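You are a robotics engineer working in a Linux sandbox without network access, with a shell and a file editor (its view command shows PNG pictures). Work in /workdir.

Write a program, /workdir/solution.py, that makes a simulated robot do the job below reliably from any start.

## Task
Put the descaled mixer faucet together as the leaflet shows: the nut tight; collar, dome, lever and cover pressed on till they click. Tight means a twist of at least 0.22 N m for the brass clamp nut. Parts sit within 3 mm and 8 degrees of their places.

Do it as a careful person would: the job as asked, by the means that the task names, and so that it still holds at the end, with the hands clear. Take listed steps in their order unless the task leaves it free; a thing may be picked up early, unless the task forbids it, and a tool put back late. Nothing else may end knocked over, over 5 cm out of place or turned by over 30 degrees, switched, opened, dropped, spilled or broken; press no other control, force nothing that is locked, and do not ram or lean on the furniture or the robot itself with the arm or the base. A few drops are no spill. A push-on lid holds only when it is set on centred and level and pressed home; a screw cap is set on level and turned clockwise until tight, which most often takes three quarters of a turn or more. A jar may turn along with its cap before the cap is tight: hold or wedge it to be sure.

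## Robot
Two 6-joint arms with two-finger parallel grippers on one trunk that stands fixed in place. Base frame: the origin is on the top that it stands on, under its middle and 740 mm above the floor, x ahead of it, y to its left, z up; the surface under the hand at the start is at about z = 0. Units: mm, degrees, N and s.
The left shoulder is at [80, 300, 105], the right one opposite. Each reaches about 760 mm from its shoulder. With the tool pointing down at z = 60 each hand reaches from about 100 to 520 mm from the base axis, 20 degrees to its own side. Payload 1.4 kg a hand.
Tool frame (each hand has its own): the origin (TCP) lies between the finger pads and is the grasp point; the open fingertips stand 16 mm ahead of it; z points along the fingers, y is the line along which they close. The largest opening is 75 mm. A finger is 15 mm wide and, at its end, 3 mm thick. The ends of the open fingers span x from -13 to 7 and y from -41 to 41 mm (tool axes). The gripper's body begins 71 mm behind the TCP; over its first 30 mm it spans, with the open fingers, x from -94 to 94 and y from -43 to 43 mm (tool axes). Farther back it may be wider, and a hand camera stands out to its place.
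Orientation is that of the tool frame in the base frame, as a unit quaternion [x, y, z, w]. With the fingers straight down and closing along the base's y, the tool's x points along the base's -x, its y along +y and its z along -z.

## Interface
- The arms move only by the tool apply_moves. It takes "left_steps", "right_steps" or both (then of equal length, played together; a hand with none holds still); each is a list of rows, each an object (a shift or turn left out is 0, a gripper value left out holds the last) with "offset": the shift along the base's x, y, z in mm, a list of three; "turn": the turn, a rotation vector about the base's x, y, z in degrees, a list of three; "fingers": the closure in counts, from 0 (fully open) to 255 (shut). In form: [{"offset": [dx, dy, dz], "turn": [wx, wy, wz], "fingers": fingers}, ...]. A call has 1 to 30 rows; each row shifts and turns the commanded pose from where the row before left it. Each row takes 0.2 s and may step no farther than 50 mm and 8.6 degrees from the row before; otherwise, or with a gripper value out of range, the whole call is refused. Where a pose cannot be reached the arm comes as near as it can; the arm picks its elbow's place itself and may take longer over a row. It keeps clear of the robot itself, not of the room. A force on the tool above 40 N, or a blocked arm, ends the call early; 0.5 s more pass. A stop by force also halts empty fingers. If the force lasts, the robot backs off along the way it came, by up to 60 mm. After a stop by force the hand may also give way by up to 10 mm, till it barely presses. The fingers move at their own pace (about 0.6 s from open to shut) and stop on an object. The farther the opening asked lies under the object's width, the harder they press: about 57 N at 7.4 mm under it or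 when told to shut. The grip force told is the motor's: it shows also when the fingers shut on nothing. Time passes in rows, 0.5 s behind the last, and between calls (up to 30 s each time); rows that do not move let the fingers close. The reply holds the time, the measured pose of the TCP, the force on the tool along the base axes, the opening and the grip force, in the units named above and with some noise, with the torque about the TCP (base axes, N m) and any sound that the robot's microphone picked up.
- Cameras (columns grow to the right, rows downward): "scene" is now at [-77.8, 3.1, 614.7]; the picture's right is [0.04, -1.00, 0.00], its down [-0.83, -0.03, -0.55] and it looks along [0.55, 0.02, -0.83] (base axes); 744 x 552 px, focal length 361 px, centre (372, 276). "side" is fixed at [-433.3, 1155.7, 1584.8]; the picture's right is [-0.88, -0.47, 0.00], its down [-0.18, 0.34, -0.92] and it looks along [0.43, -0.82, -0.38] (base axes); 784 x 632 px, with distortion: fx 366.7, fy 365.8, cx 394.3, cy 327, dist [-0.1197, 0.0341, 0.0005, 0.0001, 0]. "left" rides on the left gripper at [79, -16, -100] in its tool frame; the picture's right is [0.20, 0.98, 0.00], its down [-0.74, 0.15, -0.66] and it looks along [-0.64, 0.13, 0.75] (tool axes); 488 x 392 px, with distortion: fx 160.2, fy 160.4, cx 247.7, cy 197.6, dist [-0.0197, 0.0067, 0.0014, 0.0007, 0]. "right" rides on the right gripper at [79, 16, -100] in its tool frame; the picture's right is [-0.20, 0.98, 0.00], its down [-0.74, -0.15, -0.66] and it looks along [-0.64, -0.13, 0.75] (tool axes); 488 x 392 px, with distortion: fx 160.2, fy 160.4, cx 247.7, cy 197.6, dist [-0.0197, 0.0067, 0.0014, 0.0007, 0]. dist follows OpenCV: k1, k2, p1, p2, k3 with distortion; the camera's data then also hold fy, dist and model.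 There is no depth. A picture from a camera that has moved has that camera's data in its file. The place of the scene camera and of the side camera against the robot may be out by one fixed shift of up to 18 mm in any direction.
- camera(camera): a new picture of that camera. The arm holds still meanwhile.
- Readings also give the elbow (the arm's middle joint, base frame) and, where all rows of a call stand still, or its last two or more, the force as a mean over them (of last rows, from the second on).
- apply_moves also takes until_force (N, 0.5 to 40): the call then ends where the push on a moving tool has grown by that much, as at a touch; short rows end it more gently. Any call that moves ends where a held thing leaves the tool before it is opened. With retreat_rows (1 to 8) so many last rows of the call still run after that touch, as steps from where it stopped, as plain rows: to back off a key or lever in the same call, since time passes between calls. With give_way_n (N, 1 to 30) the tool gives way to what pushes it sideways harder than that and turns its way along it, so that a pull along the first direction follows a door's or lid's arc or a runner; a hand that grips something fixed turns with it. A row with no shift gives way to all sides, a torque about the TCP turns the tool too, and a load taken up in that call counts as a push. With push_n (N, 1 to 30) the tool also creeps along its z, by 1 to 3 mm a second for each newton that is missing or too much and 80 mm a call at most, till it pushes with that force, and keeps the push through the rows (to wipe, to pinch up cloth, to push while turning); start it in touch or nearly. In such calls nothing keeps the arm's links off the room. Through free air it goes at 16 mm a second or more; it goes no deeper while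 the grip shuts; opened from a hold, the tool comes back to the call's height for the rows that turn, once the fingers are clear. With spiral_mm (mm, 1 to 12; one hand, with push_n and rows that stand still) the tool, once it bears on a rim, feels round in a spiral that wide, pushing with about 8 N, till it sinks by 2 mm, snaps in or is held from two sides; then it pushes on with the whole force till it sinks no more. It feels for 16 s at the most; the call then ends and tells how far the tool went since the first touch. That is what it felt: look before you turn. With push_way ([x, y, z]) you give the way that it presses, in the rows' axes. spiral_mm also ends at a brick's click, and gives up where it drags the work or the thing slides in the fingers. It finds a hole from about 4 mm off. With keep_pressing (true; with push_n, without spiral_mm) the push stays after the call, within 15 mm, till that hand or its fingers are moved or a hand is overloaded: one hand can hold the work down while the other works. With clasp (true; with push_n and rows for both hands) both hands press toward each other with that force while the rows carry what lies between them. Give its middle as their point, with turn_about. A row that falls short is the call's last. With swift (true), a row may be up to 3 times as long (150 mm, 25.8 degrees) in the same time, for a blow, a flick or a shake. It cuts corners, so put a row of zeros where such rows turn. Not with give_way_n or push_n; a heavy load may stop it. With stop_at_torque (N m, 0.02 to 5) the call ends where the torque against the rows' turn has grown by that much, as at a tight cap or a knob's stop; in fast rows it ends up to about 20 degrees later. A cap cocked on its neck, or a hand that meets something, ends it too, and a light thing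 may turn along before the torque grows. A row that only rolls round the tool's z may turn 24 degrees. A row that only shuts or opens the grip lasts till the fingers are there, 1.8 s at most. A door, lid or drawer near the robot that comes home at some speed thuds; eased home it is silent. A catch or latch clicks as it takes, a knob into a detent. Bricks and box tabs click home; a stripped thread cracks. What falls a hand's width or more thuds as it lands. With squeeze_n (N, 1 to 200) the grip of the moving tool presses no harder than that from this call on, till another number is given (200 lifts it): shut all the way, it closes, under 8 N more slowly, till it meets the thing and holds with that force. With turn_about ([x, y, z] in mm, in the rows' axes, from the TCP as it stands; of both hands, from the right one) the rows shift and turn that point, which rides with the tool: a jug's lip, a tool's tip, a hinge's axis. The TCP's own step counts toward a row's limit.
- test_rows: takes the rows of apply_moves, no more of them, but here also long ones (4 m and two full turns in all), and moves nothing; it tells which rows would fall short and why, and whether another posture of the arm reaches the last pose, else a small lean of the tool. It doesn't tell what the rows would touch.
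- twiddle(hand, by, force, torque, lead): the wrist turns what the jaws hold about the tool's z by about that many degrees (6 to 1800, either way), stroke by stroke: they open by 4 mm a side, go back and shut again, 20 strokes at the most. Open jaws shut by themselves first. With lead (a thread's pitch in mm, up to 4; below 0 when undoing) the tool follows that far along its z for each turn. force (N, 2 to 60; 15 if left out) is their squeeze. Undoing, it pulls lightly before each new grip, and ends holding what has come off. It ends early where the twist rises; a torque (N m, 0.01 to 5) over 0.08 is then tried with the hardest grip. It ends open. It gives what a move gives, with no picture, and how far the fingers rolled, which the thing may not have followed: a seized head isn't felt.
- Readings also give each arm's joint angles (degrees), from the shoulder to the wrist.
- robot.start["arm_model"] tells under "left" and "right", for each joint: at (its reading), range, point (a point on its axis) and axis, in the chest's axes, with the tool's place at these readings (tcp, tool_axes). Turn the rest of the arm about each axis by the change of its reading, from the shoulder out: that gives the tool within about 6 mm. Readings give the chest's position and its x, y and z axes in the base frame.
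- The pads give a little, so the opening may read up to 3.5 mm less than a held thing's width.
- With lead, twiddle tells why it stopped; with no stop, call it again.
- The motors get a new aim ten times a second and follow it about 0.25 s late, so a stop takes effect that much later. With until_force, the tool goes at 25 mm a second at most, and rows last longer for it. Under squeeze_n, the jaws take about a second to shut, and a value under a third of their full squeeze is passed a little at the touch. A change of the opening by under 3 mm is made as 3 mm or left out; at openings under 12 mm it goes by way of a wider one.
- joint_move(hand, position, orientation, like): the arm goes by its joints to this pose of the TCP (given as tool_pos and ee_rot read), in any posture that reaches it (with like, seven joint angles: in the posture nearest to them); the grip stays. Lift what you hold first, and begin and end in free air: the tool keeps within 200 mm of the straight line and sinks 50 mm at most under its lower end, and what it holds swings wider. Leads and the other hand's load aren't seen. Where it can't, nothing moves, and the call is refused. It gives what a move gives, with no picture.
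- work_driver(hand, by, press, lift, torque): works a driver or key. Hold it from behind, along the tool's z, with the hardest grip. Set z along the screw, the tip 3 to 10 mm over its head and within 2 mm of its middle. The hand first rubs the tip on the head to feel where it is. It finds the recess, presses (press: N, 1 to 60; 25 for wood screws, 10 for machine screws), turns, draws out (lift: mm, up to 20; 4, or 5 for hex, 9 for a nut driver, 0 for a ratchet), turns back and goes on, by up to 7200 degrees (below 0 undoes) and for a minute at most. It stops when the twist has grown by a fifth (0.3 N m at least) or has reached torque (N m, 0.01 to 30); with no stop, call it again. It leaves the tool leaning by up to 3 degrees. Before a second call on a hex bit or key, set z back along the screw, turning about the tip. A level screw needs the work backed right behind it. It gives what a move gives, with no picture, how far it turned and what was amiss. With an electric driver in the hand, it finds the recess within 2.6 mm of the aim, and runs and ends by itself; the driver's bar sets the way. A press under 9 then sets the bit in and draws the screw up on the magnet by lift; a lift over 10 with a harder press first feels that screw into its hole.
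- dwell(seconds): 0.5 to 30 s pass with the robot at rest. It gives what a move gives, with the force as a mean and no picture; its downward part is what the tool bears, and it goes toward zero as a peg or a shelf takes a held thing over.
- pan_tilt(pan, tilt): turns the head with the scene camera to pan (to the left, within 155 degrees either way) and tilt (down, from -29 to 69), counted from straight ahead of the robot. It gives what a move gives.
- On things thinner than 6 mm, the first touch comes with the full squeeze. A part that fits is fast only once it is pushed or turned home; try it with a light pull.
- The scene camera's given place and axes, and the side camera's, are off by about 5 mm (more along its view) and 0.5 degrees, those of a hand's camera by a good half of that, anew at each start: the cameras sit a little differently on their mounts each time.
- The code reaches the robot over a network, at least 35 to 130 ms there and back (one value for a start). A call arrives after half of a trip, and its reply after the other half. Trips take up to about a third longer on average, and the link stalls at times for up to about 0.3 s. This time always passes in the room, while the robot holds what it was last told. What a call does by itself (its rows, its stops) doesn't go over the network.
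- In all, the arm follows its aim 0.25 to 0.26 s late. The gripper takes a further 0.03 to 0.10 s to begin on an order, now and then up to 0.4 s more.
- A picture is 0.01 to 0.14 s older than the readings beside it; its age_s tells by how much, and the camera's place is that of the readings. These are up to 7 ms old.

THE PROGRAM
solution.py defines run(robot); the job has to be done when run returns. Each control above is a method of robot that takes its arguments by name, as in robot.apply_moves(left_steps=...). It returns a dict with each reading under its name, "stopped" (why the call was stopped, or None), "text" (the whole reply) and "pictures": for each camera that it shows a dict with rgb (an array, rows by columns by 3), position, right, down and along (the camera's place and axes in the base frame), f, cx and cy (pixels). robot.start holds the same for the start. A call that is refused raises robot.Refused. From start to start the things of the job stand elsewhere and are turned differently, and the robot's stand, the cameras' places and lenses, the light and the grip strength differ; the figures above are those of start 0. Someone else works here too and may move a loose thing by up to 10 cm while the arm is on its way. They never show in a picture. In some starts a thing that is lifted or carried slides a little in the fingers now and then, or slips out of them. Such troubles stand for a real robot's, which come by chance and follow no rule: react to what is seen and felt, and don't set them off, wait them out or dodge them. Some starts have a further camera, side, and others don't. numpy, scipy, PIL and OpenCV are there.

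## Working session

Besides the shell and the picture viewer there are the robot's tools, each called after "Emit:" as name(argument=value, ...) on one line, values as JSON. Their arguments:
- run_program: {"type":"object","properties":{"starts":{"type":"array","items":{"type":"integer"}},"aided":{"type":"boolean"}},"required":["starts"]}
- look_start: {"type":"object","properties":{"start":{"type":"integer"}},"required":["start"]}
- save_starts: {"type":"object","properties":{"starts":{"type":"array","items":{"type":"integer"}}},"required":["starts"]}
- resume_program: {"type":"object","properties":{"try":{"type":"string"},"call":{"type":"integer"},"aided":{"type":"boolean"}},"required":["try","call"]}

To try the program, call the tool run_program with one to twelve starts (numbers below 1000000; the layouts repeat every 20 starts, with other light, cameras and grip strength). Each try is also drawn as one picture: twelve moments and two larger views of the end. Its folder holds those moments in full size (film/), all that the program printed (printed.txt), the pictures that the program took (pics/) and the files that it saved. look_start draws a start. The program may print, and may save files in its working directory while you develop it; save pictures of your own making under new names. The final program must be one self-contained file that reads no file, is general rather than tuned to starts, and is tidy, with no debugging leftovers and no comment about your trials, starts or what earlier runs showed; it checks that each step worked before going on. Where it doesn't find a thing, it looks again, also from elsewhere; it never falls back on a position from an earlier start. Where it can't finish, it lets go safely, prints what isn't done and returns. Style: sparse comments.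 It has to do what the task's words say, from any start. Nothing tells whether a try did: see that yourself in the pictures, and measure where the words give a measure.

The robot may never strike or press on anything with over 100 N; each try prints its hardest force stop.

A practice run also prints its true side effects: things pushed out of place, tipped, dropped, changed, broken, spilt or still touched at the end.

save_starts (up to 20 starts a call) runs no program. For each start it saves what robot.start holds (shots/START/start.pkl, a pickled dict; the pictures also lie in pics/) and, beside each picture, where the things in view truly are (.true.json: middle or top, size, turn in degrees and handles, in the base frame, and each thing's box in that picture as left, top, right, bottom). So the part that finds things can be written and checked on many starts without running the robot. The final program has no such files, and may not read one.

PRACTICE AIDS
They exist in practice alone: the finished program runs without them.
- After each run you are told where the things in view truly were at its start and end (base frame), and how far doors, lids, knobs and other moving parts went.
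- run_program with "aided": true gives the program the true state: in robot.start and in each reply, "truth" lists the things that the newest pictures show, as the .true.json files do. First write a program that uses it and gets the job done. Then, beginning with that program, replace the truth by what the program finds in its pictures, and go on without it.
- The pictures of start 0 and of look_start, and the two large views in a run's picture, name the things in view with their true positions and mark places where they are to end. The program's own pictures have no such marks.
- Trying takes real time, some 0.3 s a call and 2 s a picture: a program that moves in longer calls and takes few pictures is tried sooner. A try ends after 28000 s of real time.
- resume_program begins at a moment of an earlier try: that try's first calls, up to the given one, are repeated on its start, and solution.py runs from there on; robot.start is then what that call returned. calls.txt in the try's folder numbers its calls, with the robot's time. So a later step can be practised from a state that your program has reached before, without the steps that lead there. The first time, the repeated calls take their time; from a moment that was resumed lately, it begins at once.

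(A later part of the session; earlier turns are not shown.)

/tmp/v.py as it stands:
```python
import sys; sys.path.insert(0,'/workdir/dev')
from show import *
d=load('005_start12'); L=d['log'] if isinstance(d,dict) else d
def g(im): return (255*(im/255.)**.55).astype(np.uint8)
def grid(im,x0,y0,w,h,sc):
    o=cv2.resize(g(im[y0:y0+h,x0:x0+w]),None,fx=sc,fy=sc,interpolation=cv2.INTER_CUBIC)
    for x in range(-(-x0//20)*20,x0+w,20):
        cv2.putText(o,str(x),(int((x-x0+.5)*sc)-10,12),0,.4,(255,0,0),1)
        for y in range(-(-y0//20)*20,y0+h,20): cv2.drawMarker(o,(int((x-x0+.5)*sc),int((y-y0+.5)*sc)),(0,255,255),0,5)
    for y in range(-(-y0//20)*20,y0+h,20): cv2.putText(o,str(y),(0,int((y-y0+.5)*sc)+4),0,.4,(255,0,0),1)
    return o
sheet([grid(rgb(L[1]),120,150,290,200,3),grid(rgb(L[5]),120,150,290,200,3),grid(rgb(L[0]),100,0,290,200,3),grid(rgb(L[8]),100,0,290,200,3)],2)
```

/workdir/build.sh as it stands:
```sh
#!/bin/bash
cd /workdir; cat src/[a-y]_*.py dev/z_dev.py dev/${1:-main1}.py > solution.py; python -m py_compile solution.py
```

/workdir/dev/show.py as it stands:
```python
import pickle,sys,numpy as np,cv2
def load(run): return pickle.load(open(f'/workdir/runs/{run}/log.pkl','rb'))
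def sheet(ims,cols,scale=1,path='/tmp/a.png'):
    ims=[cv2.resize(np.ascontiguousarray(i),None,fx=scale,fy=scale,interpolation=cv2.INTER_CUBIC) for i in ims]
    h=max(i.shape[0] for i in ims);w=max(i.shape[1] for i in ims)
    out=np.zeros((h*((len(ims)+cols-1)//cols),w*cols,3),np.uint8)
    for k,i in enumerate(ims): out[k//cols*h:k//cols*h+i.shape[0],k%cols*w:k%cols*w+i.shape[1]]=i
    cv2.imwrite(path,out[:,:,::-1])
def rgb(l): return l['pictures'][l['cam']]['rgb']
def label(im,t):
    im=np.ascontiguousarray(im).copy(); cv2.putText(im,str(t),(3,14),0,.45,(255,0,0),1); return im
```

```bash
cd /workdir; cat src/f_scene.py src/g_job.py dev/z_dev.py dev/main1.py dev/v.py dev/replay.py
```

```text
# ---------------------------------------------------------------- the scene

def heading_of(tool):
    return wrap(bearing(tool[:3, 1]) - 90)


def raised(T, dz):
    return frame([0, 0, dz]) @ T


def blend(A, B, k):
    return frame(A[:3, 3] + k * (B[:3, 3] - A[:3, 3]), rot(k * rotvec(B[:3, :3] @ A[:3, :3].T)) @ A[:3, :3])


class Part(Thing):
    def __init__(self, world, kind):
        super().__init__(world, kind.name, kind.shape(GREY))
        self.kind, self.done = kind, False
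        self.gape = kind.width + 14 if kind.aside else min(75, kind.width + 28)
        eyes = np.array([(300.0, 200, 150), (-300, 200, -150), (0, -300, 20)])
        corners = [piece.corners[::3] for piece in self.shape if isinstance(piece, Hull)]
        self.cloud = np.vstack([edges_of(self.shape, eye)[::4, :3] for eye in eyes] + corners)

    def grasp(self, arm, heading, lean):
        return leaning(carry(self.pose(), [0, 0, self.kind.hold]), heading, lean) @ frame([0, arm.sign * self.kind.aside, 0] - PAD)


class Scene:
    """Where everything is: finds things, and moves the hands freely among them."""

    def __init__(self, robot):
        self.robot, self.world = robot, World()
        self.arms = [Arm(robot, self.world, side) for side in ("right", "left")]
        self.body = Thing(self.world, "faucet body", body_shape())
        self.trays = {name: Thing(self.world, name + " tray", tray_shape(look)) for name, look in (("yellow", YELLOW), ("orange", ORANGE))}
        self.parts = [Part(self.world, kind) for kind in STEPS]
        self.anchors = [self.body, *self.trays.values()]
        for thing in self.anchors + self.parts:
            thing.T, thing.present = upright(yaw=180), False

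    def other(self, arm):
        return self.arms[arm is self.arms[0]]

    def faucet(self):
        return [self.body] + [part for part in self.parts if part.done]

    def clear(self, arm, pose, opening, margin, ignore=(), absent=()):
        """Whether the hand, with what it holds, is free at this pose. The fingers may touch what is ignored."""
        away = [thing for each in (arm, *absent) for thing in (each.tool, each.camera)]
        fingers, hand = (carry(pose, points) for points in arm.bulk(opening))
        held = [part for part in self.parts if part.parent is arm.palm]
        near = np.vstack([fingers] + [carry(pose @ arm.palm.T @ part.T, part.cloud) for part in held])
        for thing in self.world.things:
            if thing.present and thing.shape and thing not in away + held:
                if thing.holds(hand, max(margin, 7)) or thing not in ignore and thing.holds(near, margin):
                    return False
        return hand[:, 2].min() > 12 + margin / 2

    def travel(self, arm, goal, ignore=()):
        """Moves to the goal by the lowest free way."""
        start = arm.pose()
        ways = [[goal]]
        for height in np.arange(max(start[2, 3], goal[2, 3]), 300, 25):
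            for shares in ((0, 1), (0.3, 1), (0, 0.7), (0.3, 0.7), (0.5,)):
                vias = [blend(start, goal, k) for k in shares]
                ways.append([raised(via, height - via[2, 3]) for via in vias] + [goal])
        for way in ways:
            if self.passable(arm, start, way, ignore) and arm.would_reach(way):
                return arm.move(*way)
        raise Setback(f"the {arm.side} hand finds no free way")

    def passable(self, arm, start, way, ignore):
        q, ends = arm.links.q, (start, way[-1])
        for a, b in zip([start] + way, way):
            for k in np.linspace(0, 1, int(max(np.divide(apart(a, b), (25, 12)))) + 2)[1:]:
                pose = blend(a, b, k)
                q, free = arm.joints_for(pose, q), min(apart(pose, end)[0] for end in ends)
                if arm.links.margin(q) < 1.5:
                    return False
                if free > 12 and not self.clear(arm, pose, arm.opening, min(18, 0.3 * free - 2), ignore if free < 70 else ()):
                    return False
        return True

    def look(self, arm, anchors):
        """A picture, in which the anchors fix the camera's pose."""
        shot = arm.shoot()
        shot.met = {}
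        for thing in anchors:
            if thing.present:
                group = self.faucet() if thing is self.body else [thing]
                shot.met[thing] = (self.world.match([shot], group, 0.6) or self.locate(shot, thing, thing.pose()[:3, 3], 120)
                                   or self.world.match([shot], group, 0.5, [thing.pose()], COARSE))
        return shot

    def locate(self, shot, thing, centre, span):
        """Searches one picture for the thing. Gives the share of its outline that was met, or 0."""
        yaw = bearing(thing.pose()[:3, 0])
        if not isinstance(thing, Part):
            poses = shot.search(thing.shape, [*centre[:2], 0], span, 12, yaw + np.arange(-90, 90, 10))
            poses = [pose for pose in poses if shot.shows(shot.project(pose[:3, 3], shot.camera.pose()), 50)][:3]
            group = self.faucet() if thing is self.body else [thing]
            return poses and self.world.match([shot], group, 0.5, poses, COARSE, anew=(30, 30, 0.1, 0.03, 0.03, 10)) or 0

        def vacant(pose):
            return all(apart(pose, part.pose())[0] > 28 for part in self.parts if part.present and part is not thing)

        hub = [piece for piece in thing.shape if isinstance(piece, Tube) or isinstance(piece, Rim) and piece.r > 5]
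        poses = [pose for pose in shot.search(hub, [*centre[:2], thing.kind.lies], span, 3, [yaw]) if vacant(pose)][:3]
        if thing.kind.turn is not None:
            poses = [shot.best_turn(thing.shape, pose) for pose in poses]
        return self.world.match([shot], [thing], thing.kind.shows, poses, anew=(8, 8, 2, 0.2, 0.2, 8), allowed=lambda: vacant(thing.pose()))

    def go_and_see(self, arm, point, swings=(0, 30, -30, 60, -60)):
        """Brings the hand's camera over the point. Gives whether it could."""
        for swing in swings:
            for lean in (6, 16, 26, 36):
                heading = arm.radial(point) + swing
                pose = leaning(carry(upright(*point[:2], 0, heading), [25 - 4.8 * lean, 0, 195]), heading, lean)
                if arm.room(pose) > 3 and self.clear(arm, pose, 75, 12) and arm.would_reach([pose]):
                    self.travel(arm, pose)
                    return True
        return False

    def find(self, things, centre, span):
        """Looks around the centre, from ever other places, until all the things are seen."""
        for swings in ((0, 30, -30, 60, -60), (45, 70), (-45, -70)):
            for offset in ((0, 0), (0, -0.55), (0, 0.55), (0.45, 0), (-0.45, 0)):
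                point = centre[:2] + span * np.array(offset)
                arm = self.arms[int(point[1] > 0)]
                if self.go_and_see(arm, point, swings):
                    shot = self.look(arm, [anchor for anchor in self.anchors if anchor not in things])
                    for thing in things:
                        shot.met[thing] = self.locate(shot, thing, centre, span)
                    note("find", None, [shot], joints=arm.links.T)
                    things = [thing for thing in things if not shot.met[thing]]
                    if not things:
                        return
        raise Setback(f"the {things[0].name} is nowhere to be seen")

    def survey(self):
        ahead = np.array([330.0, 0.0])
        for arm in self.arms:
            arm.find_fingertips(Shot(self.robot.start["pictures"][arm.side], arm.camera))
            arm.move(leaning(arm.pose()[:3, 3] + [-20, 0, 70], heading_of(arm.pose()), 16))
        self.find([self.body], ahead, 300)
        for arm in self.arms:
            self.go_and_see(arm, self.body.pose()[:2, 3] + [0, 70 * arm.sign])
            note("tie", None, [self.look(arm, [self.body])], joints=arm.links.T)
        for (name, tray), arm in zip(self.trays.items(), self.arms):
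            self.find([tray], ahead + [0, 290 * arm.sign], 350)
            self.find([part for part in self.parts if part.kind.tray == name], tray.pose()[:2, 3], 140)


# ---------------------------------------------------------------- the job

# Doubts: of a part on its tray, of a part just gripped, and of one that may have slid in the grip.
LOOSE = (3, 3, 1, 0.1, 0.1, 3)
GRIPPED = (1.2, 0.3, 1.2, 0.5, 1.5, 0.5)
SLID = (4, 0.3, 4, 2, 8, 2)


class Job(Scene):
    def standing(self, part):
        return inverse(self.body.pose()) @ part.pose()

    def on_axis(self, part, held, z, heading, twist=0):
        """The tool pose that has the part, held so, on the faucet's axis with its foot at z."""
        place = self.body.pose() @ upright(z=z, yaw=(part.kind.turn or 0) + twist)
        if part.kind.turn is None:
            place = place @ upright(yaw=heading - heading_of(place @ inverse(held)))
        return place @ inverse(held)

    def target(self, arm, part, z, heading, twist=0):
        return self.on_axis(part, arm.palm.T @ part.T, z, heading, twist)

    # Choosing how to take a part

    def plan_grasp(self, part):
        """An arm and a grasp that is free on the tray and leaves room in the joints at the faucet, or None."""
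        kind, at, post = part.kind, part.pose(), self.body.pose()[:3, 3]
        options = []
        for arm in self.arms:
            reach = np.linalg.norm(at[:2, 3] - arm.links.points[0, :2])
            for lean in (26, 30, 34, 38, 42, 46) if reach < 620 else ():
                for swing in range(-100, 101, 10):
                    grasp = part.grasp(arm, arm.radial(at[:3, 3]) + swing, lean)
                    hover = self.on_axis(part, inverse(grasp) @ at, kind.meets + 14, arm.radial(post))
                    askew = abs(wrap(heading_of(hover) - arm.radial(post)))
                    cost = lean + abs(swing) / 6 + askew / 4 + reach / 8
                    if kind.name == "spout":
                        # Seen along its pipe, it would hide the post.
                        cost += max(0, 25 - abs(wrap(heading_of(grasp) - bearing(-at[:3, 0])))) / 1.5
                    if askew < (40 if kind.fix == "key" else 70):
                        options.append((cost, arm, grasp, hover))
        for _, arm, grasp, hover in sorted(options, key=lambda option: option[0]):
            seated = raised(hover, kind.seat - kind.meets - 14)
            if arm.room(hover) < (7 if kind.fix == "click" else 4) or not self.graspable(arm, part, grasp):
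                continue
            if (kind.fix == "drop" or self.clear(arm, seated, part.gape, 4, self.faucet(), [self.other(arm)])) and arm.would_reach([raised(grasp, 60), grasp]):
                return arm, grasp
        return None

    def graspable(self, arm, part, grasp):
        return arm.room(grasp, raised(grasp, 60)) > 5 and all(
            self.clear(arm, raised(grasp, dz), part.gape, 4, (part, *self.trays.values()), [self.other(arm)]) for dz in (0, 20, 40, 60))

    def turn_on_tray(self, part):
        """Turns a part where it stands, so that a grasp will suit the faucet."""
        point, post = part.pose()[:3, 3], self.body.pose()[:3, 3]
        arm = self.arms[int(point[1] > 0)]
        wanted = wrap(part.kind.turn - bearing(self.standing(part)[:3, 0]) - arm.radial(post) + arm.radial(point))
        for by in wanted * np.array([1, 0.8, 0.6, 0.4]):
            for middle in sorted(range(-90, 91, 15), key=abs):
                headings = arm.radial(point) + middle + np.linspace(-by / 2, by / 2, 7)
                arc = [part.grasp(arm, heading, 6) for heading in headings]
                if all(self.graspable(arm, part, pose) for pose in arc) and arm.would_reach([raised(arc[0], 60), *arc]):
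                    self.take(arm, part, arc[0])
                    arm.move(*[raised(part.grasp(arm, heading, 6), 5) for heading in headings], step=10)
                    return self.set_down(arm, part, point[2])
        raise Setback(f"the {part.name} can't be turned")

    def watch(self, arm, z, heading):
        """Posts the idle hand where its camera sees the faucet across the working hand's view."""
        post = self.body.pose()[:3, 3]
        for across in (85, 100, 70, 115):
            for lean in (36, 44, 52):
                facing = heading - arm.sign * across
                pose = leaning(carry(upright(*post, facing), [-135, 0, z + 45]), facing, lean)
                if apart(pose, arm.pose())[0] < 25:
                    return
                if arm.room(pose) > 4 and self.clear(arm, pose, 75, 18, absent=[self.other(arm)]) and arm.would_reach([pose]):
                    return self.travel(arm, pose)
        raise Setback(f"the {arm.side} hand finds no place to watch from")

    def withdraw(self, arm):
        self.travel(arm, leaning([290, 320 * arm.sign, 210], 0, 20))

    # Handling

    def take(self, arm, part, grasp):
        """Closes in on the part under the hand's camera and grips it."""
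        kind, heading, lean = part.kind, heading_of(grasp), 180 - tilt(grasp)
        self.travel(arm, raised(grasp, 60))
        for height, within in ((16, 2), (0, 0.8)):
            expected = part.pose()
            part.doubt(LOOSE)
            shot = self.look(arm, [self.trays[kind.tray]])
            shot.met[part] = self.locate(shot, part, expected[:3, 3], 110)
            note("approach", part, [shot])
            if not shot.met[part] or max(apart(expected, part.pose())) > 15:
                part.present = shot.met[part] > 0
                raise Setback(f"the {part.name} is not where it was")
            grasp = part.grasp(arm, heading, lean)
            arm.grip(part.gape)
            arm.settle(raised(grasp, height), within)
        arm.grip(0, kind.squeeze)
        note("gripped", part, opening=arm.opening)
        if not -min(5, kind.width / 2) < arm.opening - kind.width < 2.5:
            raise Setback(f"the grip missed the {part.name}")
        held = inverse(arm.pose()) @ part.pose()
        held[1, 3] -= carry(held, [0, 0, kind.hold])[1] + arm.sign * kind.aside
        arm.palm.put(arm.tool, arm.pose() @ frame(PAD), GRIPPED)
        part.put(arm.palm, arm.pose() @ held, (0, 0, 0, 0, 0, 2))

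    def set_down(self, arm, part, z):
        arm.move(raised(arm.pose(), z - 1 - part.pose()[2, 3]), step=4, free=False)
        arm.grip(part.gape)
        at = part.pose()
        part.put(None, upright(*at[:2, 3], z, bearing(at[:3, 0])), LOOSE)
        part.shape = part.kind.shape(GREY)
        arm.move(raised(arm.pose(), 60))
        arm.grip(75)

    def pick(self, part):
        for _ in range(3):
            plan = self.plan_grasp(part)
            if plan or part.kind.fix != "key":
                break
            self.turn_on_tray(part)
        if not plan:
            raise Setback(f"no grasp suits the {part.name}")
        arm, grasp = plan
        heading = heading_of(self.on_axis(part, inverse(grasp) @ part.pose(), part.kind.meets, arm.radial(self.body.pose()[:3, 3])))
        note("plan", part, arm=arm.side, heading=heading_of(grasp), lean=180 - tilt(grasp), post=heading)
        self.watch(self.other(arm), part.kind.meets, heading)
        self.take(arm, part, grasp)
        arm.move(raised(arm.pose(), 15), raised(arm.pose(), 60), step=12)
        part.shape = part.kind.shape()
        shot = self.look(arm, [])
        shot.met[part] = self.in_hand(arm, part, [shot])
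        note("lifted", part, [shot], opening=arm.opening)
        return arm, heading

    def in_hand(self, arm, part, shots):
        """Fits the held part, which may have slid or swung in the grip."""
        guesses = [arm.palm.pose() @ frame(shift, rot([0, pitch, 0])) for shift in ((0, 0, 0), (0, 0, 5)) for pitch in (-9, 0, 9)]
        return self.world.match(shots, [part], 0.3, guesses, mover=arm.palm, anew=SLID)

    def see_both(self, arm):
        shots = [self.look(each, [self.body]) for each in (arm, self.other(arm))]
        if not any(shot.met[self.body] for shot in shots):
            raise Setback("the faucet is out of sight")
        return shots

    def align(self, arm, part, heading, gaps=(9, 5, 4)):
        for gap in gaps:
            shots = self.see_both(arm)
            shots[0].met[part] = self.in_hand(arm, part, shots)
            note("align", part, shots)
            arm.settle(self.target(arm, part, part.kind.meets + gap, heading), 0.6, 4)

    def lower(self, arm, part, heading, z, twist=0):
        """Lowers the part along the axis. Gives the height that it reached."""
        start = self.standing(part)[2, 3]
        arm.move(*[self.target(arm, part, h, heading, twist) for h in np.linspace(start, z, int(abs(start - z) / 10) + 2)[1:]], step=3, free=False)
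        note("lowered", part, to=z, force=arm.force, opening=arm.opening)
        return self.standing(part)[2, 3]

    def press(self, arm, part, forces):
        heard = arm.heard
        point = carry(part.pose(), [0, 0, part.kind.hold])
        for force in forces:
            arm.push(point, force)
            note("pressed", part, n=force, force=arm.force, limit=arm.links.margin(arm.command))
            if arm.heard > heard:
                break
        arm.push(point, 0)
        return arm.heard > heard

    def release(self, arm, part):
        kind = part.kind
        arm.grip(part.gape)
        yaw = bearing(self.standing(part)[:3, 0])
        part.put(self.body, self.body.pose() @ upright(z=kind.seat, yaw=yaw), (0.5, 0.5, 2, 0.5, 0.5, 3))
        arm.move(raised(arm.pose(), kind.meets + kind.hold + 30 - arm.pose()[2, 3]), step=10)
        arm.grip(75)
        self.body.doubt((1, 1, 0, 0, 0, 0.5))
        shots = self.see_both(arm)
        shots[0].met[part] = self.world.match(shots, [part], 0.2)
        note("released", part, shots)
        part.done = True

    def hook_on(self, arm, part, heading):
        """Dips the free side of a ring held by its wall, and draws it against the post."""
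        level = self.target(arm, part, part.kind.meets + 3.5, heading)
        pad, across = carry(level, PAD), arm.sign * level[:3, 1]
        dipped = frame(pad) @ frame(R=rot(7 * np.cross(across, UP))) @ frame(-pad) @ level
        arm.move(frame(-1.5 * across + 3 * UP) @ dipped, frame(-1.5 * across) @ dipped, step=3)
        arm.settle(frame(1.3 * across) @ dipped, 0.8, 2)
        note("hooked", part)

    def fit_part(self, part):
        kind = part.kind
        arm, heading = self.pick(part)
        self.travel(arm, self.target(arm, part, kind.meets + 14, heading))
        self.align(arm, part, heading)
        if kind.fix == "slide":
            self.lower(arm, part, heading, kind.meets - 8)
            self.lower(arm, part, heading, kind.seat + 8)
        elif kind.fix == "drop":
            self.hook_on(arm, part, heading)
        else:
            self.lower(arm, part, heading, max(kind.meets - 10, kind.seat))
            self.lower(arm, part, heading, kind.seat - 2)
            if kind.fix == "click":
                self.press(arm, part, (5, 10, 15, 20, 25, 30))
        self.release(arm, part)


# ================= development only
import pickle, time, traceback, os
np.set_printoptions(precision=1, suppress=True, linewidth=220)
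DEV = dict(n=0, job=None, log=None, truth={}, calls=[], t0=time.time())
def truth_pose(t):
    n=t['name']; T=upright(t['centre'][0],t['centre'][1],t['foot_top_z'][0],t['yaw']-90)
    return T@upright({'swivel spout':-70.5,'mixer lever':-33,'blue mixer cartridge':-1.5}.get(n,0))
class Recorder:
    def __init__(s, robot): s._r=robot; s.start=robot.start; s.Refused=robot.Refused; s.note(robot.start)
    def note(s, r):
        if r.get('truth'):
            for n in {t['name'] for t in r['truth']}:
                new=[t for t in r['truth'] if t['name']==n]; old=DEV['truth'].get(n,[])
                if 'ring' in n and len(new)==1 and old: old=sorted(old,key=lambda t:np.linalg.norm(np.subtract(t['centre'],new[0]['centre'])))[-1:]; new+=[t for t in old if t['centre']!=new[0]['centre']]
                DEV['truth'][n]=new
    def __getattr__(s, name):
        def call(**kw):
            r=getattr(s._r,name)(**kw); s.note(r)
            DEV['calls'].append((name,kw,{k:(v if k!='pictures' else {c:dict(p,rgb=cv2.imencode('.png',p['rgb'])[1]) for c,p in v.items() if name=='camera'}) for k,v in r.items()}))
            if name not in('test_rows','camera'):
                extra=[l for l in r['text'].split('\n') if l.strip() and 'joints allow' not in l and not l.startswith(('left_','right_','chest','head pan','time'))]
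                if r.get('stopped') or extra: say('   ',name,'stopped:',r.get('stopped'),'|',' '.join(extra)[:260])
            return r
        return call
def say(*a): print(*a,file=DEV['log'],flush=True)
def overlay(shot,things,sc=2):
    w=shot.camera.world; B=w.blockers(shot); im=(255*(shot.rgb/255.)**.8).astype(np.uint8); C=shot.camera.pose()
    im=cv2.resize(im,None,fx=sc,fy=sc,interpolation=cv2.INTER_CUBIC)
    for t in things:
        for u in np.round((shot.trace(t.shape,t.pose(),C,B)[1]+.5)*sc-.5).astype(int): im[u[1],u[0]]=(255,0,255) if t.parent is None else (0,255,255)
    return im[::-1,::-1]
def true_of(thing):
    ts=[t for n,l in DEV['truth'].items() if thing.name in n for t in l]
    return min(ts,key=lambda t:np.linalg.norm(truth_pose(t)[:3,3]-thing.pose()[:3,3])) if ts else None
def short(n): return {'white glide ring':'WR','black seal ring':'BR','faucet body':'body'}.get(n,n[:4])
def note(tag,part=None,shots=None,**kw):
    job=DEV['job']; s=f"[{DEV.get('base',0)+len(DEV['calls'])}] {tag}"
    if part is not None:
        near=job.body.present and np.hypot(*job.standing(part)[:2,3])<40
        T=job.standing(part) if near else part.pose(); s+=f" {short(part.name)} {'on' if near else 'at'} {T[:3,3]} t{tilt(T):.1f} y{bearing(T[:3,0]):.1f}"
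        if part.parent is not None and part.parent.name=='palm' and shots:
            x=inverse(frame(PAD))@part.parent.T; s+=f" palm {x[:3,3].round().astype(int)}{rotvec(x[:3,:3]).round().astype(int)}"
        t=true_of(part)
        if t and shots:
            P=truth_pose(t)
            if near and 'faucet body' in DEV['truth']: P=inverse(truth_pose(DEV['truth']['faucet body'][0]))@P
            s+=f" TRUE {P[:3,3].round().astype(int)} t{t['tilt']} y{bearing(P[:3,0]):.0f}"
    if shots:
        for x in shots:
            s+=' |'
            for t,v in getattr(x,'met',{}).items():
                if v or t is part or t is job.body: s+=f" {short(t.name)}{v:.2f}".replace('0.','.')
                if part is None and v and true_of(t):
                    P=truth_pose(true_of(t)); d=np.r_[t.pose()[:3,3]-P[:3,3],wrap(bearing(t.pose()[:3,0])-bearing(P[:3,0]))].round().astype(int)
                    s+='('+','.join(map(str,d[:3 if hasattr(t,'kind') and t.kind.turn is None else 4]))+')'
        DEV['n']+=1; s+=f" #{DEV['n']}"
        cv2.imwrite(f"v{DEV['n']:03d}.jpg",np.hstack([overlay(x,[t for t in job.world.things if t.present and t.shape and t.name not in('tool','camera')]) for x in shots])[:,:,::-1],[1,92])
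    say(s,*[f"{k}={np.round(v,2 if abs(np.asarray(v)).max()<1 else 1) if not isinstance(v,str) else v}" for k,v in kw.items()])
def checkpoint(job,name):
    w=job.world; ix={id(t):k for k,t in enumerate(w.things)}
    plain=lambda o:{k:v for k,v in vars(o).items() if isinstance(v,(np.ndarray,float,int,bool,str)) and k not in('cloud','gape')}
    st=dict(cov=w.cov,things=[(None if t.parent is None else ix[id(t.parent)],plain(t)) for t in w.things],arms=[plain(a) for a in job.arms],start=DEV['start'],truth=DEV['truth'])
    pickle.dump(st,open(f"ck_{name}.pkl",'wb')); say('CHECKPOINT',name,'call',DEV.get('base',0)+len(DEV['calls']),'cpu',round(time.process_time()))
def resume(robot,path):
    st=pickle.load(open('/workdir/runs/'+path,'rb')); DEV['start']=robot.start=st['start']; DEV['truth']=st['truth']; job=DEV['job']=Job(robot); w=job.world; w.cov=st['cov']
    for t,(p,d) in zip(w.things,st['things']): vars(t).update(d); t.parent=None if p is None else w.things[p]
    r=robot.dwell(seconds=0.5)
    for a,d in zip(job.arms,st['arms']): vars(a).update(d); a.read(r)
    for p in job.parts:
        if p.parent is not None: p.shape=p.kind.shape()
    return job
def run(robot):
    DEV['log']=open('log.txt','w'); rec=Recorder(robot)
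    try:
        DEV['start']=dict(robot.start); RES=globals().get('RESUME')
        if RES: DEV['base']=RES[1]
        job=DEV['job']=resume(rec,RES[0]) if RES else Job(rec); main(job)
    except Exception:
        say(traceback.format_exc()); print(traceback.format_exc()[-150:])
    say('wall',round(time.time()-DEV['t0']),'cpu',round(time.process_time()))
    pickle.dump((DEV['start'],DEV['calls']),open('calls.pkl','wb'))
def main(job):
    job.survey(); checkpoint(job,'s')
    for k,p in enumerate(job.parts[:6]): job.fit_part(p); checkpoint(job,k)
    p=job.parts[6]; arm,heading=job.pick(p); job.travel(arm,job.target(arm,p,p.kind.meets+14,heading)); job.align(arm,p,heading); checkpoint(job,'6a')
import sys,cv2,numpy as np
# v.py run n[:x,y,w,h] ... [-s scale] : contact sheet of overlays
a=sys.argv[1:]; run=a[0]; sc=1; cols=2; ims=[]; i=1; crop=None
while i<len(a):
    if a[i]=='-s': sc=float(a[i+1]); i+=2; continue
    if a[i]=='-c': cols=int(a[i+1]); i+=2; continue
    if a[i]=='-r': run=a[i+1]; i+=2; continue
    if a[i]=='-k': crop=[int(x) for x in a[i+1].split(',')]; i+=2; continue
    im=cv2.imread(f'/workdir/runs/{run}/v{int(a[i]):03d}.jpg'); x,y,w,h=crop or (268,300,440,400)
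    for k in range(im.shape[1]//976):
        c=cv2.resize(im[y:y+h,k*976+x:k*976+x+w],None,fx=sc,fy=sc,interpolation=cv2.INTER_CUBIC); cv2.putText(c,a[i],(3,16),0,.6,(0,0,255),2); ims.append(c)
    i+=1
h=max(i.shape[0] for i in ims);w=max(i.shape[1] for i in ims); out=np.zeros((h*-(-len(ims)//cols),w*min(cols,len(ims)),3),np.uint8)
for k,i in enumerate(ims): out[k//cols*h:k//cols*h+i.shape[0],k%cols*w:k%cols*w+i.shape[1]]=i
cv2.imwrite('/tmp/a.png',out)
"""replay.py RUN MAIN: runs the current sources open-loop on the recorded replies of a run."""
import sys,glob,os,pickle,cv2,numpy as np
class Replay:
    class Refused(Exception): pass
    def __init__(s,run): s.start,s.calls=pickle.load(open(f'/workdir/runs/{run}/calls.pkl','rb')); s.k=0
    def __getattr__(s,name):
        def call(**kw):
            if name=='test_rows' and s.calls[s.k][0]!=name: return {'text':'every row is in reach'}
            while s.calls[s.k][0]=='test_rows' and name!='test_rows': s.k+=1
            n,_,r=s.calls[s.k]; assert n==name,(s.k,n,name); s.k+=1
            return dict(r,pictures={c:dict(p,rgb=cv2.imdecode(p['rgb'],1)) for c,p in r.get('pictures',{}).items()})
        return call
def load(main=None):
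    G={}
    for f in sorted(glob.glob('/workdir/src/[a-y]_*.py'))+['/workdir/dev/z_dev.py']+([f'/workdir/dev/{main}.py'] if main else []): exec(compile(open(f).read(),f,'exec'),G)
    return G
if __name__=='__main__':
    for run in sys.argv[2:]:
        G=load(sys.argv[1]); d=f'/workdir/runs/re_{run}'; os.makedirs(d,exist_ok=True); os.chdir(d); G['run'](Replay(run))
```

```bash
cd /workdir; ./build.sh main1
```

```text
(no output)
```

Emit:
run_program(starts=[0,4,3], aided=true)

```text
start 0: the program ran to its end; ended at 342 s after 239 calls; force stops 1, the hardest at 40 N; side effects: mixer glide a is still touched; picture: runs/014_start0/film.png
truly, at the start (base frame, mm): faucet body middle [335.0, 11.0, 80.0], turned -115.0 degrees; white glide ring middle [446.0, -201.0, 15.0], turned -92.0 degrees; black seal ring middle [440.0, -341.0, 15.0], turned -92.0 degrees; swivel spout middle [370.0, 345.0, 39.0], turned -90.0 degrees; black seal ring middle [361.0, -197.0, 15.0], turned -92.0 degrees; white glide ring middle [355.0, -337.0, 15.0], turned -92.0 degrees; blue mixer cartridge middle [266.0, -269.0, 41.0], turned -2.0 degrees; chrome collar middle [274.0, -193.0, 10.0], turned -92.0 degrees; brass clamp nut middle [267.0, -343.0, 18.0], turned -92.0 degrees; chrome dome middle [451.0, 210.0, 21.0], turned -90.0 degrees; mixer lever middle [308.0, 255.0, 20.0], turned -90.0 degrees; grey screw cover middle [278.0, 192.0, 10.0], turned -90.0 degrees; orange tray middle [363.0, 280.0, 17.0], turned -90.0 degrees; yellow tray middle [358.0, -267.0, 6.0], turned -92.0 degrees; faucet leaflet middle [623.0, 303.0, 133.0], turned -92.0 degrees
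truly, at the end (base frame, mm): faucet body middle [335.0, 11.0, 80.0], turned -115.0 degrees; white glide ring middle [342.0, 6.0, 168.0], turned -59.0 degrees; black seal ring middle [396.0, -3.0, 56.0], turned 173.0 degrees; swivel spout middle [430.0, 121.0, 24.0], turned 142.0 degrees; black seal ring middle [335.0, 11.0, 83.0], turned -65.0 degrees; white glide ring middle [335.0, 11.0, 78.0], turned -36.0 degrees; blue mixer cartridge middle [266.0, -270.0, 41.0], turned -2.0 degrees; chrome collar middle [275.0, -193.0, 10.0], turned -92.0 degrees; brass clamp nut middle [267.0, -343.0, 18.0], turned -92.0 degrees; chrome dome middle [451.0, 211.0, 21.0], turned -90.0 degrees; mixer lever middle [308.0, 256.0, 20.0], turned -90.0 degrees; grey screw cover middle [278.0, 193.0, 10.0], turned -90.0 degrees; orange tray middle [363.0, 281.0, 17.0], turned -90.0 degrees; yellow tray middle [358.0, -267.0, 6.0], turned -92.0 degrees; faucet leaflet middle [623.0, 303.0, 133.0], turned -92.0 degrees
both(arm)
  File "solution.py", line 1091, in see_both
    raise Setback("the faucet is out of sight")
<run_path>.Setback: the faucet is out of sight

start 4: the program ran to its end; ended at 337 s after 232 calls; force stops 0; side effects: mixer glide a is still touched; picture: runs/014_start4/film.png
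truly, at the start (base frame, mm): faucet body middle [357.0, -53.0, 80.0], turned -82.0 degrees; white glide ring middle [447.0, -252.0, 15.0], turned -90.0 degrees; black seal ring middle [448.0, -392.0, 15.0], turned -90.0 degrees; swivel spout middle [370.0, 295.0, 39.0], turned -90.0 degrees; black seal ring middle [362.0, -252.0, 15.0], turned -90.0 degrees; white glide ring middle [363.0, -392.0, 15.0], turned -90.0 degrees; blue mixer cartridge middle [270.0, -329.0, 41.0], turned 0.0 degrees; chrome collar middle [275.0, -253.0, 10.0], turned -90.0 degrees; brass clamp nut middle [275.0, -403.0, 18.0], turned -90.0 degrees; chrome dome middle [451.0, 160.0, 21.0], turned -90.0 degrees; mixer lever middle [308.0, 205.0, 20.0], turned -90.0 degrees; grey screw cover middle [278.0, 142.0, 10.0], turned -90.0 degrees; yellow tray middle [362.0, -322.0, 6.0], turned -90.0 degrees; orange tray middle [363.0, 230.0, 17.0], turned -90.0 degrees; faucet leaflet middle [618.0, 268.0, 133.0], turned -92.0 degrees; address label middle [340.0, 500.0, -225.0], turned -90.0 degrees
truly, at the end (base frame, mm): faucet body middle [357.0, -53.0, 80.0], turned -82.0 degrees; white glide ring middle [359.0, -54.0, 170.0], turned -57.0 degrees; black seal ring middle [356.0, -53.0, 88.0], turned -33.0 degrees; swivel spout middle [351.0, 94.0, 24.0], turned 58.0 degrees; black seal ring middle [356.0, -53.0, 83.0], turned -55.0 degrees; white glide ring middle [357.0, -54.0, 78.0], turned -47.0 degrees; blue mixer cartridge middle [271.0, -329.0, 41.0], turned 0.0 degrees; chrome collar middle [275.0, -253.0, 10.0], turned -90.0 degrees; brass clamp nut middle [275.0, -403.0, 18.0], turned -90.0 degrees; chrome dome middle [451.0, 160.0, 21.0], turned -90.0 degrees; mixer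 lever middle [308.0, 205.0, 20.0], turned -90.0 degrees; grey screw cover middle [278.0, 143.0, 10.0], turned -89.0 degrees; orange tray middle [363.0, 230.0, 17.0], turned -90.0 degrees; yellow tray middle [363.0, -322.0, 6.0], turned -90.0 degrees; faucet leaflet middle [618.0, 268.0, 133.0], turned -92.0 degrees
both(arm)
  File "solution.py", line 1091, in see_both
    raise Setback("the faucet is out of sight")
<run_path>.Setback: the faucet is out of sight

start 3: the program ran to its end; ended at 59 s after 45 calls; force stops 0; side effects: none; picture: runs/014_start3/film.png
truly, at the start (base frame, mm): faucet body middle [302.0, -145.0, 80.0], turned -95.0 degrees; white glide ring middle [400.0, -333.0, 15.0], turned -79.0 degrees; black seal ring middle [428.0, -470.0, 15.0], turned -79.0 degrees; swivel spout middle [320.0, 195.0, 39.0], turned -90.0 degrees; black seal ring middle [317.0, -350.0, 15.0], turned -79.0 degrees; white glide ring middle [344.0, -487.0, 15.0], turned -79.0 degrees; blue mixer cartridge middle [242.0, -443.0, 41.0], turned 11.0 degrees; chrome collar middle [231.0, -367.0, 10.0], turned -79.0 degrees; brass clamp nut middle [260.0, -515.0, 18.0], turned -79.0 degrees; chrome dome middle [401.0, 60.0, 21.0], turned -90.0 degrees; mixer lever middle [258.0, 105.0, 20.0], turned -90.0 degrees; grey screw cover middle [228.0, 42.0, 10.0], turned -90.0 degrees; yellow tray middle [330.0, -419.0, 6.0], turned -79.0 degrees; orange tray middle [313.0, 130.0, 17.0], turned -90.0 degrees; faucet leaflet middle [565.0, 114.0, 133.0], turned -90.0 degrees
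truly, at the end (base frame, mm): faucet body middle [302.0, -145.0, 80.0], turned -95.0 degrees; white glide ring middle [400.0, -333.0, 15.0], turned -79.0 degrees; black seal ring middle [428.0, -470.0, 15.0], turned -79.0 degrees; swivel spout middle [320.0, 195.0, 39.0], turned -90.0 degrees; black seal ring middle [317.0, -350.0, 15.0], turned -79.0 degrees; white glide ring middle [344.0, -487.0, 15.0], turned -79.0 degrees; blue mixer cartridge middle [242.0, -443.0, 41.0], turned 11.0 degrees; chrome collar middle [231.0, -367.0, 10.0], turned -79.0 degrees; brass clamp nut middle [260.0, -515.0, 18.0], turned -79.0 degrees; chrome dome middle [401.0, 60.0, 21.0], turned -90.0 degrees; mixer lever middle [258.0, 105.0, 20.0], turned -90.0 degrees; grey screw cover middle [228.0, 42.0, 10.0], turned -90.0 degrees; yellow tray middle [330.0, -419.0, 6.0], turned -79.0 degrees; orange tray middle [313.0, 130.0, 17.0], turned -90.0 degrees; faucet leaflet middle [565.0, 114.0, 133.0], turned -90.0 degrees
lution.py", line 1041, in take
    raise Setback(f"the {part.name} is not where it was")
<run_path>.Setback: the white glide ring is not where it was
```

```bash
cd /workdir/runs; cut -c1-230 014_start0/log.txt | grep -v '^  File\|^    [a-z]' | head -90; echo; tail -22 014_start3/log.txt | cut -c1-230
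```

```text
[6] find | body.75(-12,2,0,1) #1 joints=[-0.2  0.5  0.2  2.8 -1.9  0.6]
[10] tie | body.75(-17,6,0,3) #2 joints=[ 0.2  0.5  0.1  2.8 -2.8 -1.5]
[14] tie | body.77(-3,-6,0,1) #3 joints=[ 1.8 -0.3  0.1 -0.6  0.4 -0.2]
[18] find | body.68(-4,-5,0,-1) yell.68(-11,-3,0,-2) #4 joints=[-1.3  0.3  0.4  2.4 -2.5  1.1]
[22] find | body.70(-3,-5,0,-1) yell.65(-10,-3,0,-2) WR.91(-10,-3,0) BR.91(-7,-3,-1) BR.88(-11,-4,-1) WR.91(-7,-4,-1) coll.58(-7,-2,2) cart.61(-9,-1,1,-2) nut.73(-11,0,2) #5 joints=[-1.5  0.4  0.4  2.1 -2.5  1.1]
[26] find | body.73(-2,-5,0,-1) oran.73(0,-4,0,-1) #6 joints=[ 0.9 -0.2 -0.1 -0.5 -0.3 -2.8]
[30] find | body.70(-2,-6,0,-1) oran.75(2,-4,0,-1) spou.58(9,-5,-1,0) leve.63(5,-4,-3,-2) cove.95(1,-3,0) #7 joints=[ 0.8  0.1 -0.4 -0.5 -0.4 -3. ]
[34] find | body.72(-2,-6,0,-1) oran.68(2,-4,0,-1) #8 joints=[ 1.   0.1 -0.4 -0.6 -0.4 -2.8]
[38] find | body.00 oran.72(1,-4,0,-1) dome.51(1,-6,0) #9 joints=[ 1.  -0.1 -0.2 -0.5 -0.4 -2.8]
CHECKPOINT s call 38 cpu 15
[39] plan WR at [ 344.9 -340.5   11.6] t0.0 y-180.0 arm=right heading=-8.1 lean=42.0 post=48.3
[45] approach WR at [ 342.9 -340.7   11.7] t0.0 y-180.0 TRUE [ 355 -337   12] t0 y178 | yell.64 WR.78 #10
[48] approach WR at [ 341.1 -340.1   11.7] t0.1 y-180.0 TRUE [ 355 -337   12] t0 y178 | WR.71 #11
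[51] gripped WR at [ 341.1 -340.1   11.7] t0.1 y-180.0 opening=52.9
[53] lifted WR at [ 341.2 -340.4   66.7] t0.2 y-180.0 palm [0 0 0][0 0 0] TRUE [ 354 -338   67] t0 y177 | WR.65 #12 opening=52.9
[57] align WR on [ -6.5   1.1 177.9] t0.7 y82.4 palm [0 0 1][0 0 0] TRUE [ -6   2 177] t1 y78 | body.74 WR.67 | body.82 #13
[63] align WR on [  0.3   0.5 167.9] t0.2 y82.9 palm [0 0 1][0 0 0] TRUE [  1   0 168] t0 y78 | body.74 WR.67 | body.79 #14
[69] align WR on [  0.   -1.5 162.6] t0.2 y83.0 palm [0 0 1][0 0 0] TRUE [  0  -1 163] t0 y79 | body.73 WR.66 | body.77 #15
[74] lowered WR on [ -0.5  -0.4 152.2] t0.2 y82.6 to=151.0 force=[4.2 4.6 4.3] opening=52.9
[76] lowered WR on [-0.2 -0.3 86.5] t0.4 y82.9 to=83.3 force=[-0.2 -0.2  3.6] opening=52.9
[81] released WR on [ 0.2 -0.6 74.8] t0.1 y83.0 TRUE [ 0  0 75] t0 y78 | body.69 WR.72 | body.71 #16
CHECKPOINT 0 call 81 cpu 22
[82] plan BR at [ 353.5 -201.6   10.9] t0.0 y180.0 arm=right heading=18.6 lean=26.0 post=48.4
[85] approach BR at [ 352.4 -201.9   11.2] t0.0 y-180.0 TRUE [ 361 -197   12] t0 y178 | yell.67 BR.90 #17
[88] approach BR at [ 351.5 -202.1   11.7] t0.0 y-180.0 TRUE [ 361 -197   12] t0 y178 | yell.66 BR.83 #18
[94] gripped BR at [ 351.5 -202.1   11.7] t0.0 y-180.0 opening=4.8
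[96] lifted BR at [ 353.9 -201.1   67. ] t0.5 y-180.0 palm [0 0 0][ 0 -1  0] TRUE [ 363 -197   65] t1 y177 | BR.91 #19 opening=4.8
[100] align BR on [ -2.3   0.8 170.6] t0.4 y55.4 palm [-1  0  1][-1 -1  0] TRUE [ -2   2 170] t1 y51 | body.64 BR.79 | body.70 #20
[106] align BR on [  0.5   0.8 167.6] t0.2 y55.8 palm [-1  0  1][-1 -1  0] TRUE [  0   1 167] t1 y52 | body.66 BR.80 | body.76 #21
[112] align BR on [  0.9   0.9 163.8] t0.2 y55.8 palm [0 0 1][-1 -1  0] TRUE [  0   1 162] t1 y52 | body.63 BR.73 | body.74 #22
[120] hooked BR on [ -1.4  -0.4 159.3] t6.9 y56.2
[125] released BR on [ 0.1 -0.5 80.2] t0.3 y56.3 TRUE [ 0  0 80] t0 y50 | body.61 BR.81 | body.76 #23
CHECKPOINT 1 call 125 cpu 29
[126] plan spou at [450.8 340.1   3.3] t0.1 y179.8 arm=left heading=35.9 lean=26.0 post=-45.5
[132] approach spou at [447.1 339.8   5.7] t0.1 y179.1 TRUE [440 345   4] t0 y-180 | oran.71 spou.57 #24
[137] approach spou at [447.5 337.9   5.5] t0.1 y178.7 TRUE [440 345   4] t0 y-180 | oran.64 spou.52 #25
[140] gripped spou at [447.5 337.9   5.5] t0.1 y178.7 opening=53.4
[142] lifted spou at [445.3 335.8  55.5] t2.5 y-179.0 palm [1 0 0][0 1 0] TRUE [440 344  52] t1 y-180 | spou.55 #26 opening=53.4
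[146] align spou on [  3.3  -1.5 167.8] t1.6 y-55.3 palm [1 0 0][0 1 0] TRUE [  2  -1 165] t0 y-57 | body.65 spou.55 | body.74 #27
[152] align spou on [  1.    0.3 167.6] t0.2 y-55.1 palm [1 0 0][0 1 0] TRUE [  0   0 162] t2 y-57 | body.66 spou.56 | body.73 #28
[158] align spou on [  0.1   0.2 162.7] t0.2 y-55.1 palm [1 0 0][0 1 0] TRUE [ -1  -1 156] t2 y-57 | body.67 spou.55 | body.72 #29
[160] lowered spou on [ -0.4   0.5 162.3] t2.1 y-55.1 to=149.0 force=[ 5.1 -4.7  5.5] opening=53.4
[162] lowered spou on [ -9.1   4.4 147.2] t9.0 y-54.8 to=84 force=[-5.3  6.2 27.3] opening=52.9
[167] released spou on [-0.2  0.3 89.6] t0.4 y-58.2 TRUE [  0 -11  82] t37 y-75 | body.00 spou.35 | body.73 #30
CHECKPOINT 2 call 167 cpu 37
[168] plan BR at [ 428.3 -347.5   10.7] t0.0 y180.0 arm=right heading=-7.3 lean=26.0 post=48.1
[174] approach BR at [ 426.6 -348.    11. ] t0.0 y-180.0 TRUE [ 440 -341   12] t0 y178 | yell.71 BR.91 #31
[178] approach BR at [ 426.1 -347.9   11.2] t0.0 y-180.0 TRUE [ 440 -341   12] t0 y178 | yell.70 BR.85 #32
[184] gripped BR at [ 426.1 -347.9   11.2] t0.0 y-180.0 opening=5.0
[186] lifted BR at [ 423.5 -348.5   62.4] t4.4 y179.8 palm [0 0 1][-3  1  2] TRUE [ 437 -341   58] t5 y178 | BR.93 #33 opening=5.0
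[190] align BR on [-20.7  21.  169. ] t2.1 y79.2 palm [-4  0  5][-7 -1  4] TRUE [ -2  11 169] t16 y79 | body.00 BR.40 | body.57 #34
[196] align BR on [  1.8   8.  172.1] t4.1 y82.4 palm [ 2 -1 -1][-9  2  4] TRUE [ -5   9 166] t4 y78 | body.00 BR.79 | body.54 #35
[202] align BR on [ -1.3  -0.6 165.1] t0.4 y82.8 palm [ 2 -1  0][-9  2  4] TRUE [ -7   0 162] t0 y79 | body.00 BR.75 | body.55 #36
[211] hooked BR on [ -0.9   0.2 161.2] t6.9 y83.0
[216] released BR on [  0.    0.  125.3] t0.0 y83.0 TRUE [-10   2 142] t28 y80 | body.51 BR.00 | body.56 #37
CHECKPOINT 3 call 216 cpu 56
[217] plan WR at [ 438.4 -207.    11.2] t0.0 y180.0 arm=right heading=13.8 lean=26.0 post=47.4
[220] approach WR at [ 436.2 -207.5   11.4] t0.0 y180.0 TRUE [ 446 -201   12] t0 y178 | yell.65 WR.70 #38
[224] approach WR at [ 436.3 -208.1   11.3] t0.0 y-180.0 TRUE [ 446 -201   12] t0 y178 | yell.59 WR.77 #39
[227] gripped WR at [ 436.3 -208.1   11.3] t0.0 y-180.0 opening=52.9
[229] lifted WR at [ 431.3 -209.3   73.1] t0.3 y-180.0 palm [0 0 0][0 0 0] TRUE [ 441 -202   72] t0 y177 | WR.68 #40 opening=52.9
[233] align WR on [ -4.6  -1.2 170. ] t2.1 y60.0 palm [ 1  0 -1][ 0 -2  0] TRUE [-12   0 165] t2 y56 | body.00 WR.67 | body.52 #41
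Traceback (most recent call last):
<run_path>.Setback: the faucet is out of sight

wall 537 cpu 68

CHECKPOINT s call 34 cpu 18
[35] plan WR at [ 407.5 -326.1   11.7] t0.0 y180.0 arm=right heading=-4.3 lean=42.0 post=33.2
[41] approach WR at [ 407.1 -325.5   11. ] t0.0 y180.0 TRUE [ 400 -333   12] t0 y-169 | yell.55 WR.74 #9
[45] approach WR at [ 407.1 -325.5   11. ] t0.0 y180.0 TRUE [ 400 -333   12] t0 y-169 | WR.00 #10
Traceback (most recent call last):
  File "solution.py", line 1235, in run
    job=DEV['job']=resume(rec,RES[0]) if RES else Job(rec); main(job)
                                                            ~~~~^^^^^
  File "solution.py", line 1242, in main
    for k,p in enumerate(job.parts[:6]): job.fit_part(p); checkpoint(job,k)
                                         ~~~~~~~~~~~~^^^
  File "solution.py", line 1143, in fit_part
    arm, heading = self.pick(part)
                   ~~~~~~~~~^^^^^^
  File "solution.py", line 1075, in pick
    self.take(arm, part, grasp)
    ~~~~~~~~~^^^^^^^^^^^^^^^^^^
  File "solution.py", line 1041, in take
    raise Setback(f"the {part.name} is not where it was")
<run_path>.Setback: the white glide ring is not where it was

wall 77 cpu 20
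```

```bash
cd /workdir/runs; grep -A12 'plan spou' 014_start4/log.txt | cut -c1-230; grep 'hooked\|released BR' 014_start4/log.txt | cut -c1-200; cd ../dev; python v.py 014_start0 -s 1.6 -k 300,330,380,300 28 29
```

```text
[124] plan spou at [458.9 285.7   3.6] t0.0 y175.1 arm=left heading=-22.1 lean=26.0 post=-66.2
[130] approach spou at [455.4 285.5   6.2] t0.1 y177.7 TRUE [440 295   4] t0 y-180 | oran.63 spou.65 #24
[133] approach spou at [455.  285.8   5.9] t0.2 y177.9 TRUE [440 295   4] t0 y-180 | oran.71 spou.53 #25
[139] gripped spou at [455.  285.8   5.9] t0.2 y177.9 opening=52.9
[141] lifted spou at [453.3 286.5  55.2] t1.7 y178.7 palm [0 0 0][0 0 0] TRUE [440 295  52] t2 y-180 | spou.52 #26 opening=52.9
[145] align spou on [  4.   -0.7 171.5] t0.9 y-55.3 palm [0 0 1][0 0 0] TRUE [  0   1 169] t0 y-56 | body.65 spou.48 | body.72 #27
[149] align spou on [ -1.4   1.5 168.6] t0.2 y-55.4 palm [0 0 1][0 0 0] TRUE [ -2   3 165] t1 y-56 | body.63 spou.47 | body.68 #28
[155] align spou on [ -1.6  -0.3 163.3] t0.1 y-54.9 palm [0 0 1][0 0 0] TRUE [ -2   1 160] t0 y-55 | body.65 spou.49 | body.70 #29
[157] lowered spou on [ -1.1   0.3 161.7] t1.5 y-54.8 to=149.0 force=[10.  -8.8  7.6] opening=52.9
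[159] lowered spou on [ -2.2   5.3 160.8] t9.7 y-55.0 to=84 force=[-0.2  1.9 19.8] opening=52.7
[164] released spou on [ 0.5 -1.7 88.1] t1.5 y-53.9 TRUE [  39 -192  -15] t104 y140 | body.74 spou.33 | body.68 #30
CHECKPOINT 2 call 164 cpu 36
[165] plan BR at [ 442.3 -403.1   10.8] t0.0 y180.0 arm=right heading=-15.1 lean=26.0 post=38.3
[118] hooked BR on [ -1.1   1.6 158.8] t7.1 y24.7
[123] released BR on [-0.2 -0.3 80.4] t0.4 y24.7 TRUE [ 1  0 80] t0 y27 | body.61 BR.74 | body.75 #23
[204] hooked BR on [ -1.2   1.8 159.8] t7.0 y47.7
[209] released BR on [  0.   -0.  125.3] t0.0 y47.7 TRUE [ 1  0 85] t0 y49 | body.56 BR.00 | body.55 #37
```

View /tmp/a.png

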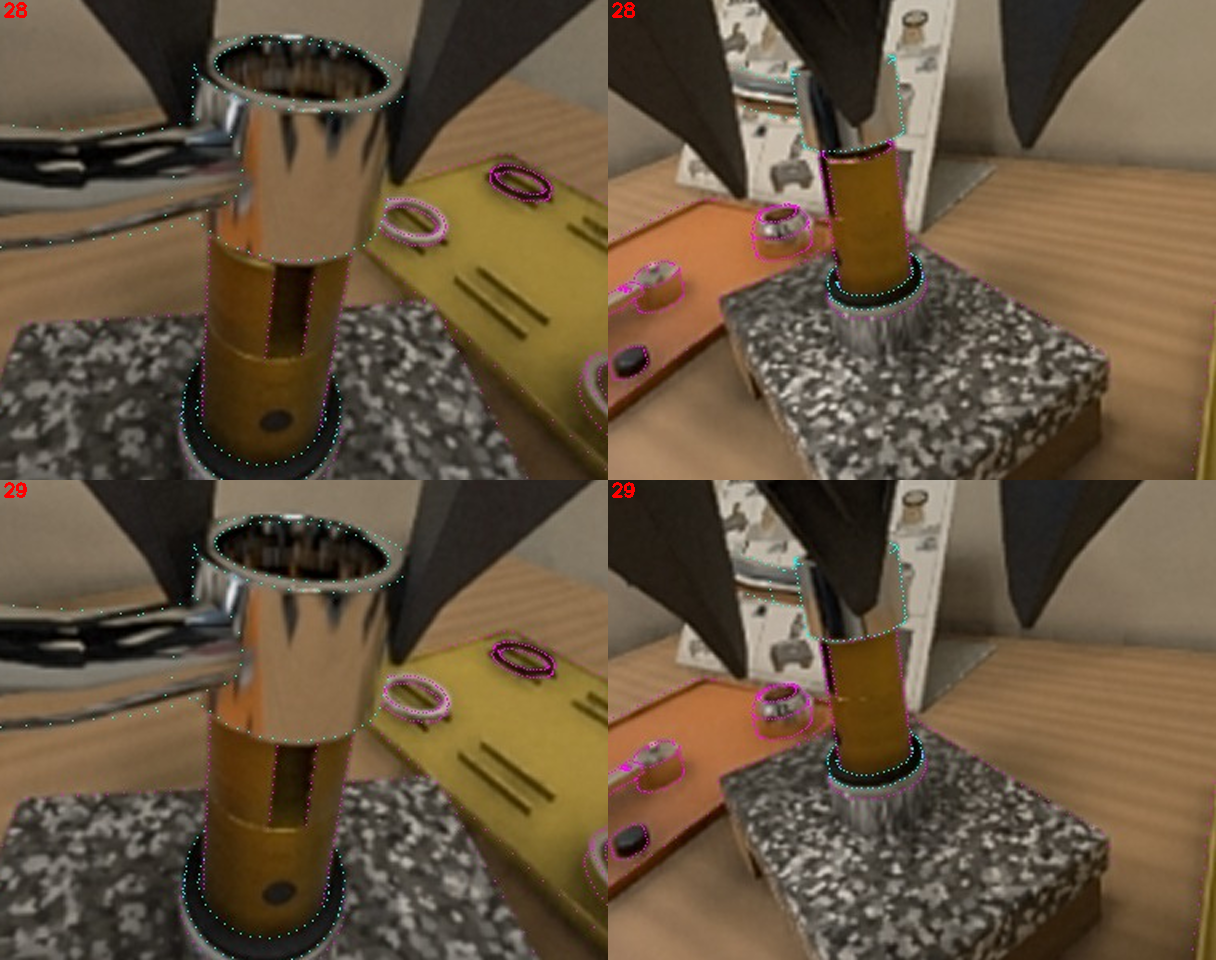

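```bash
cd /workdir/dev; python v.py 014_start3 -s 1.2 -k 238,300,500,400 9 10
```

```text
(no output)
```

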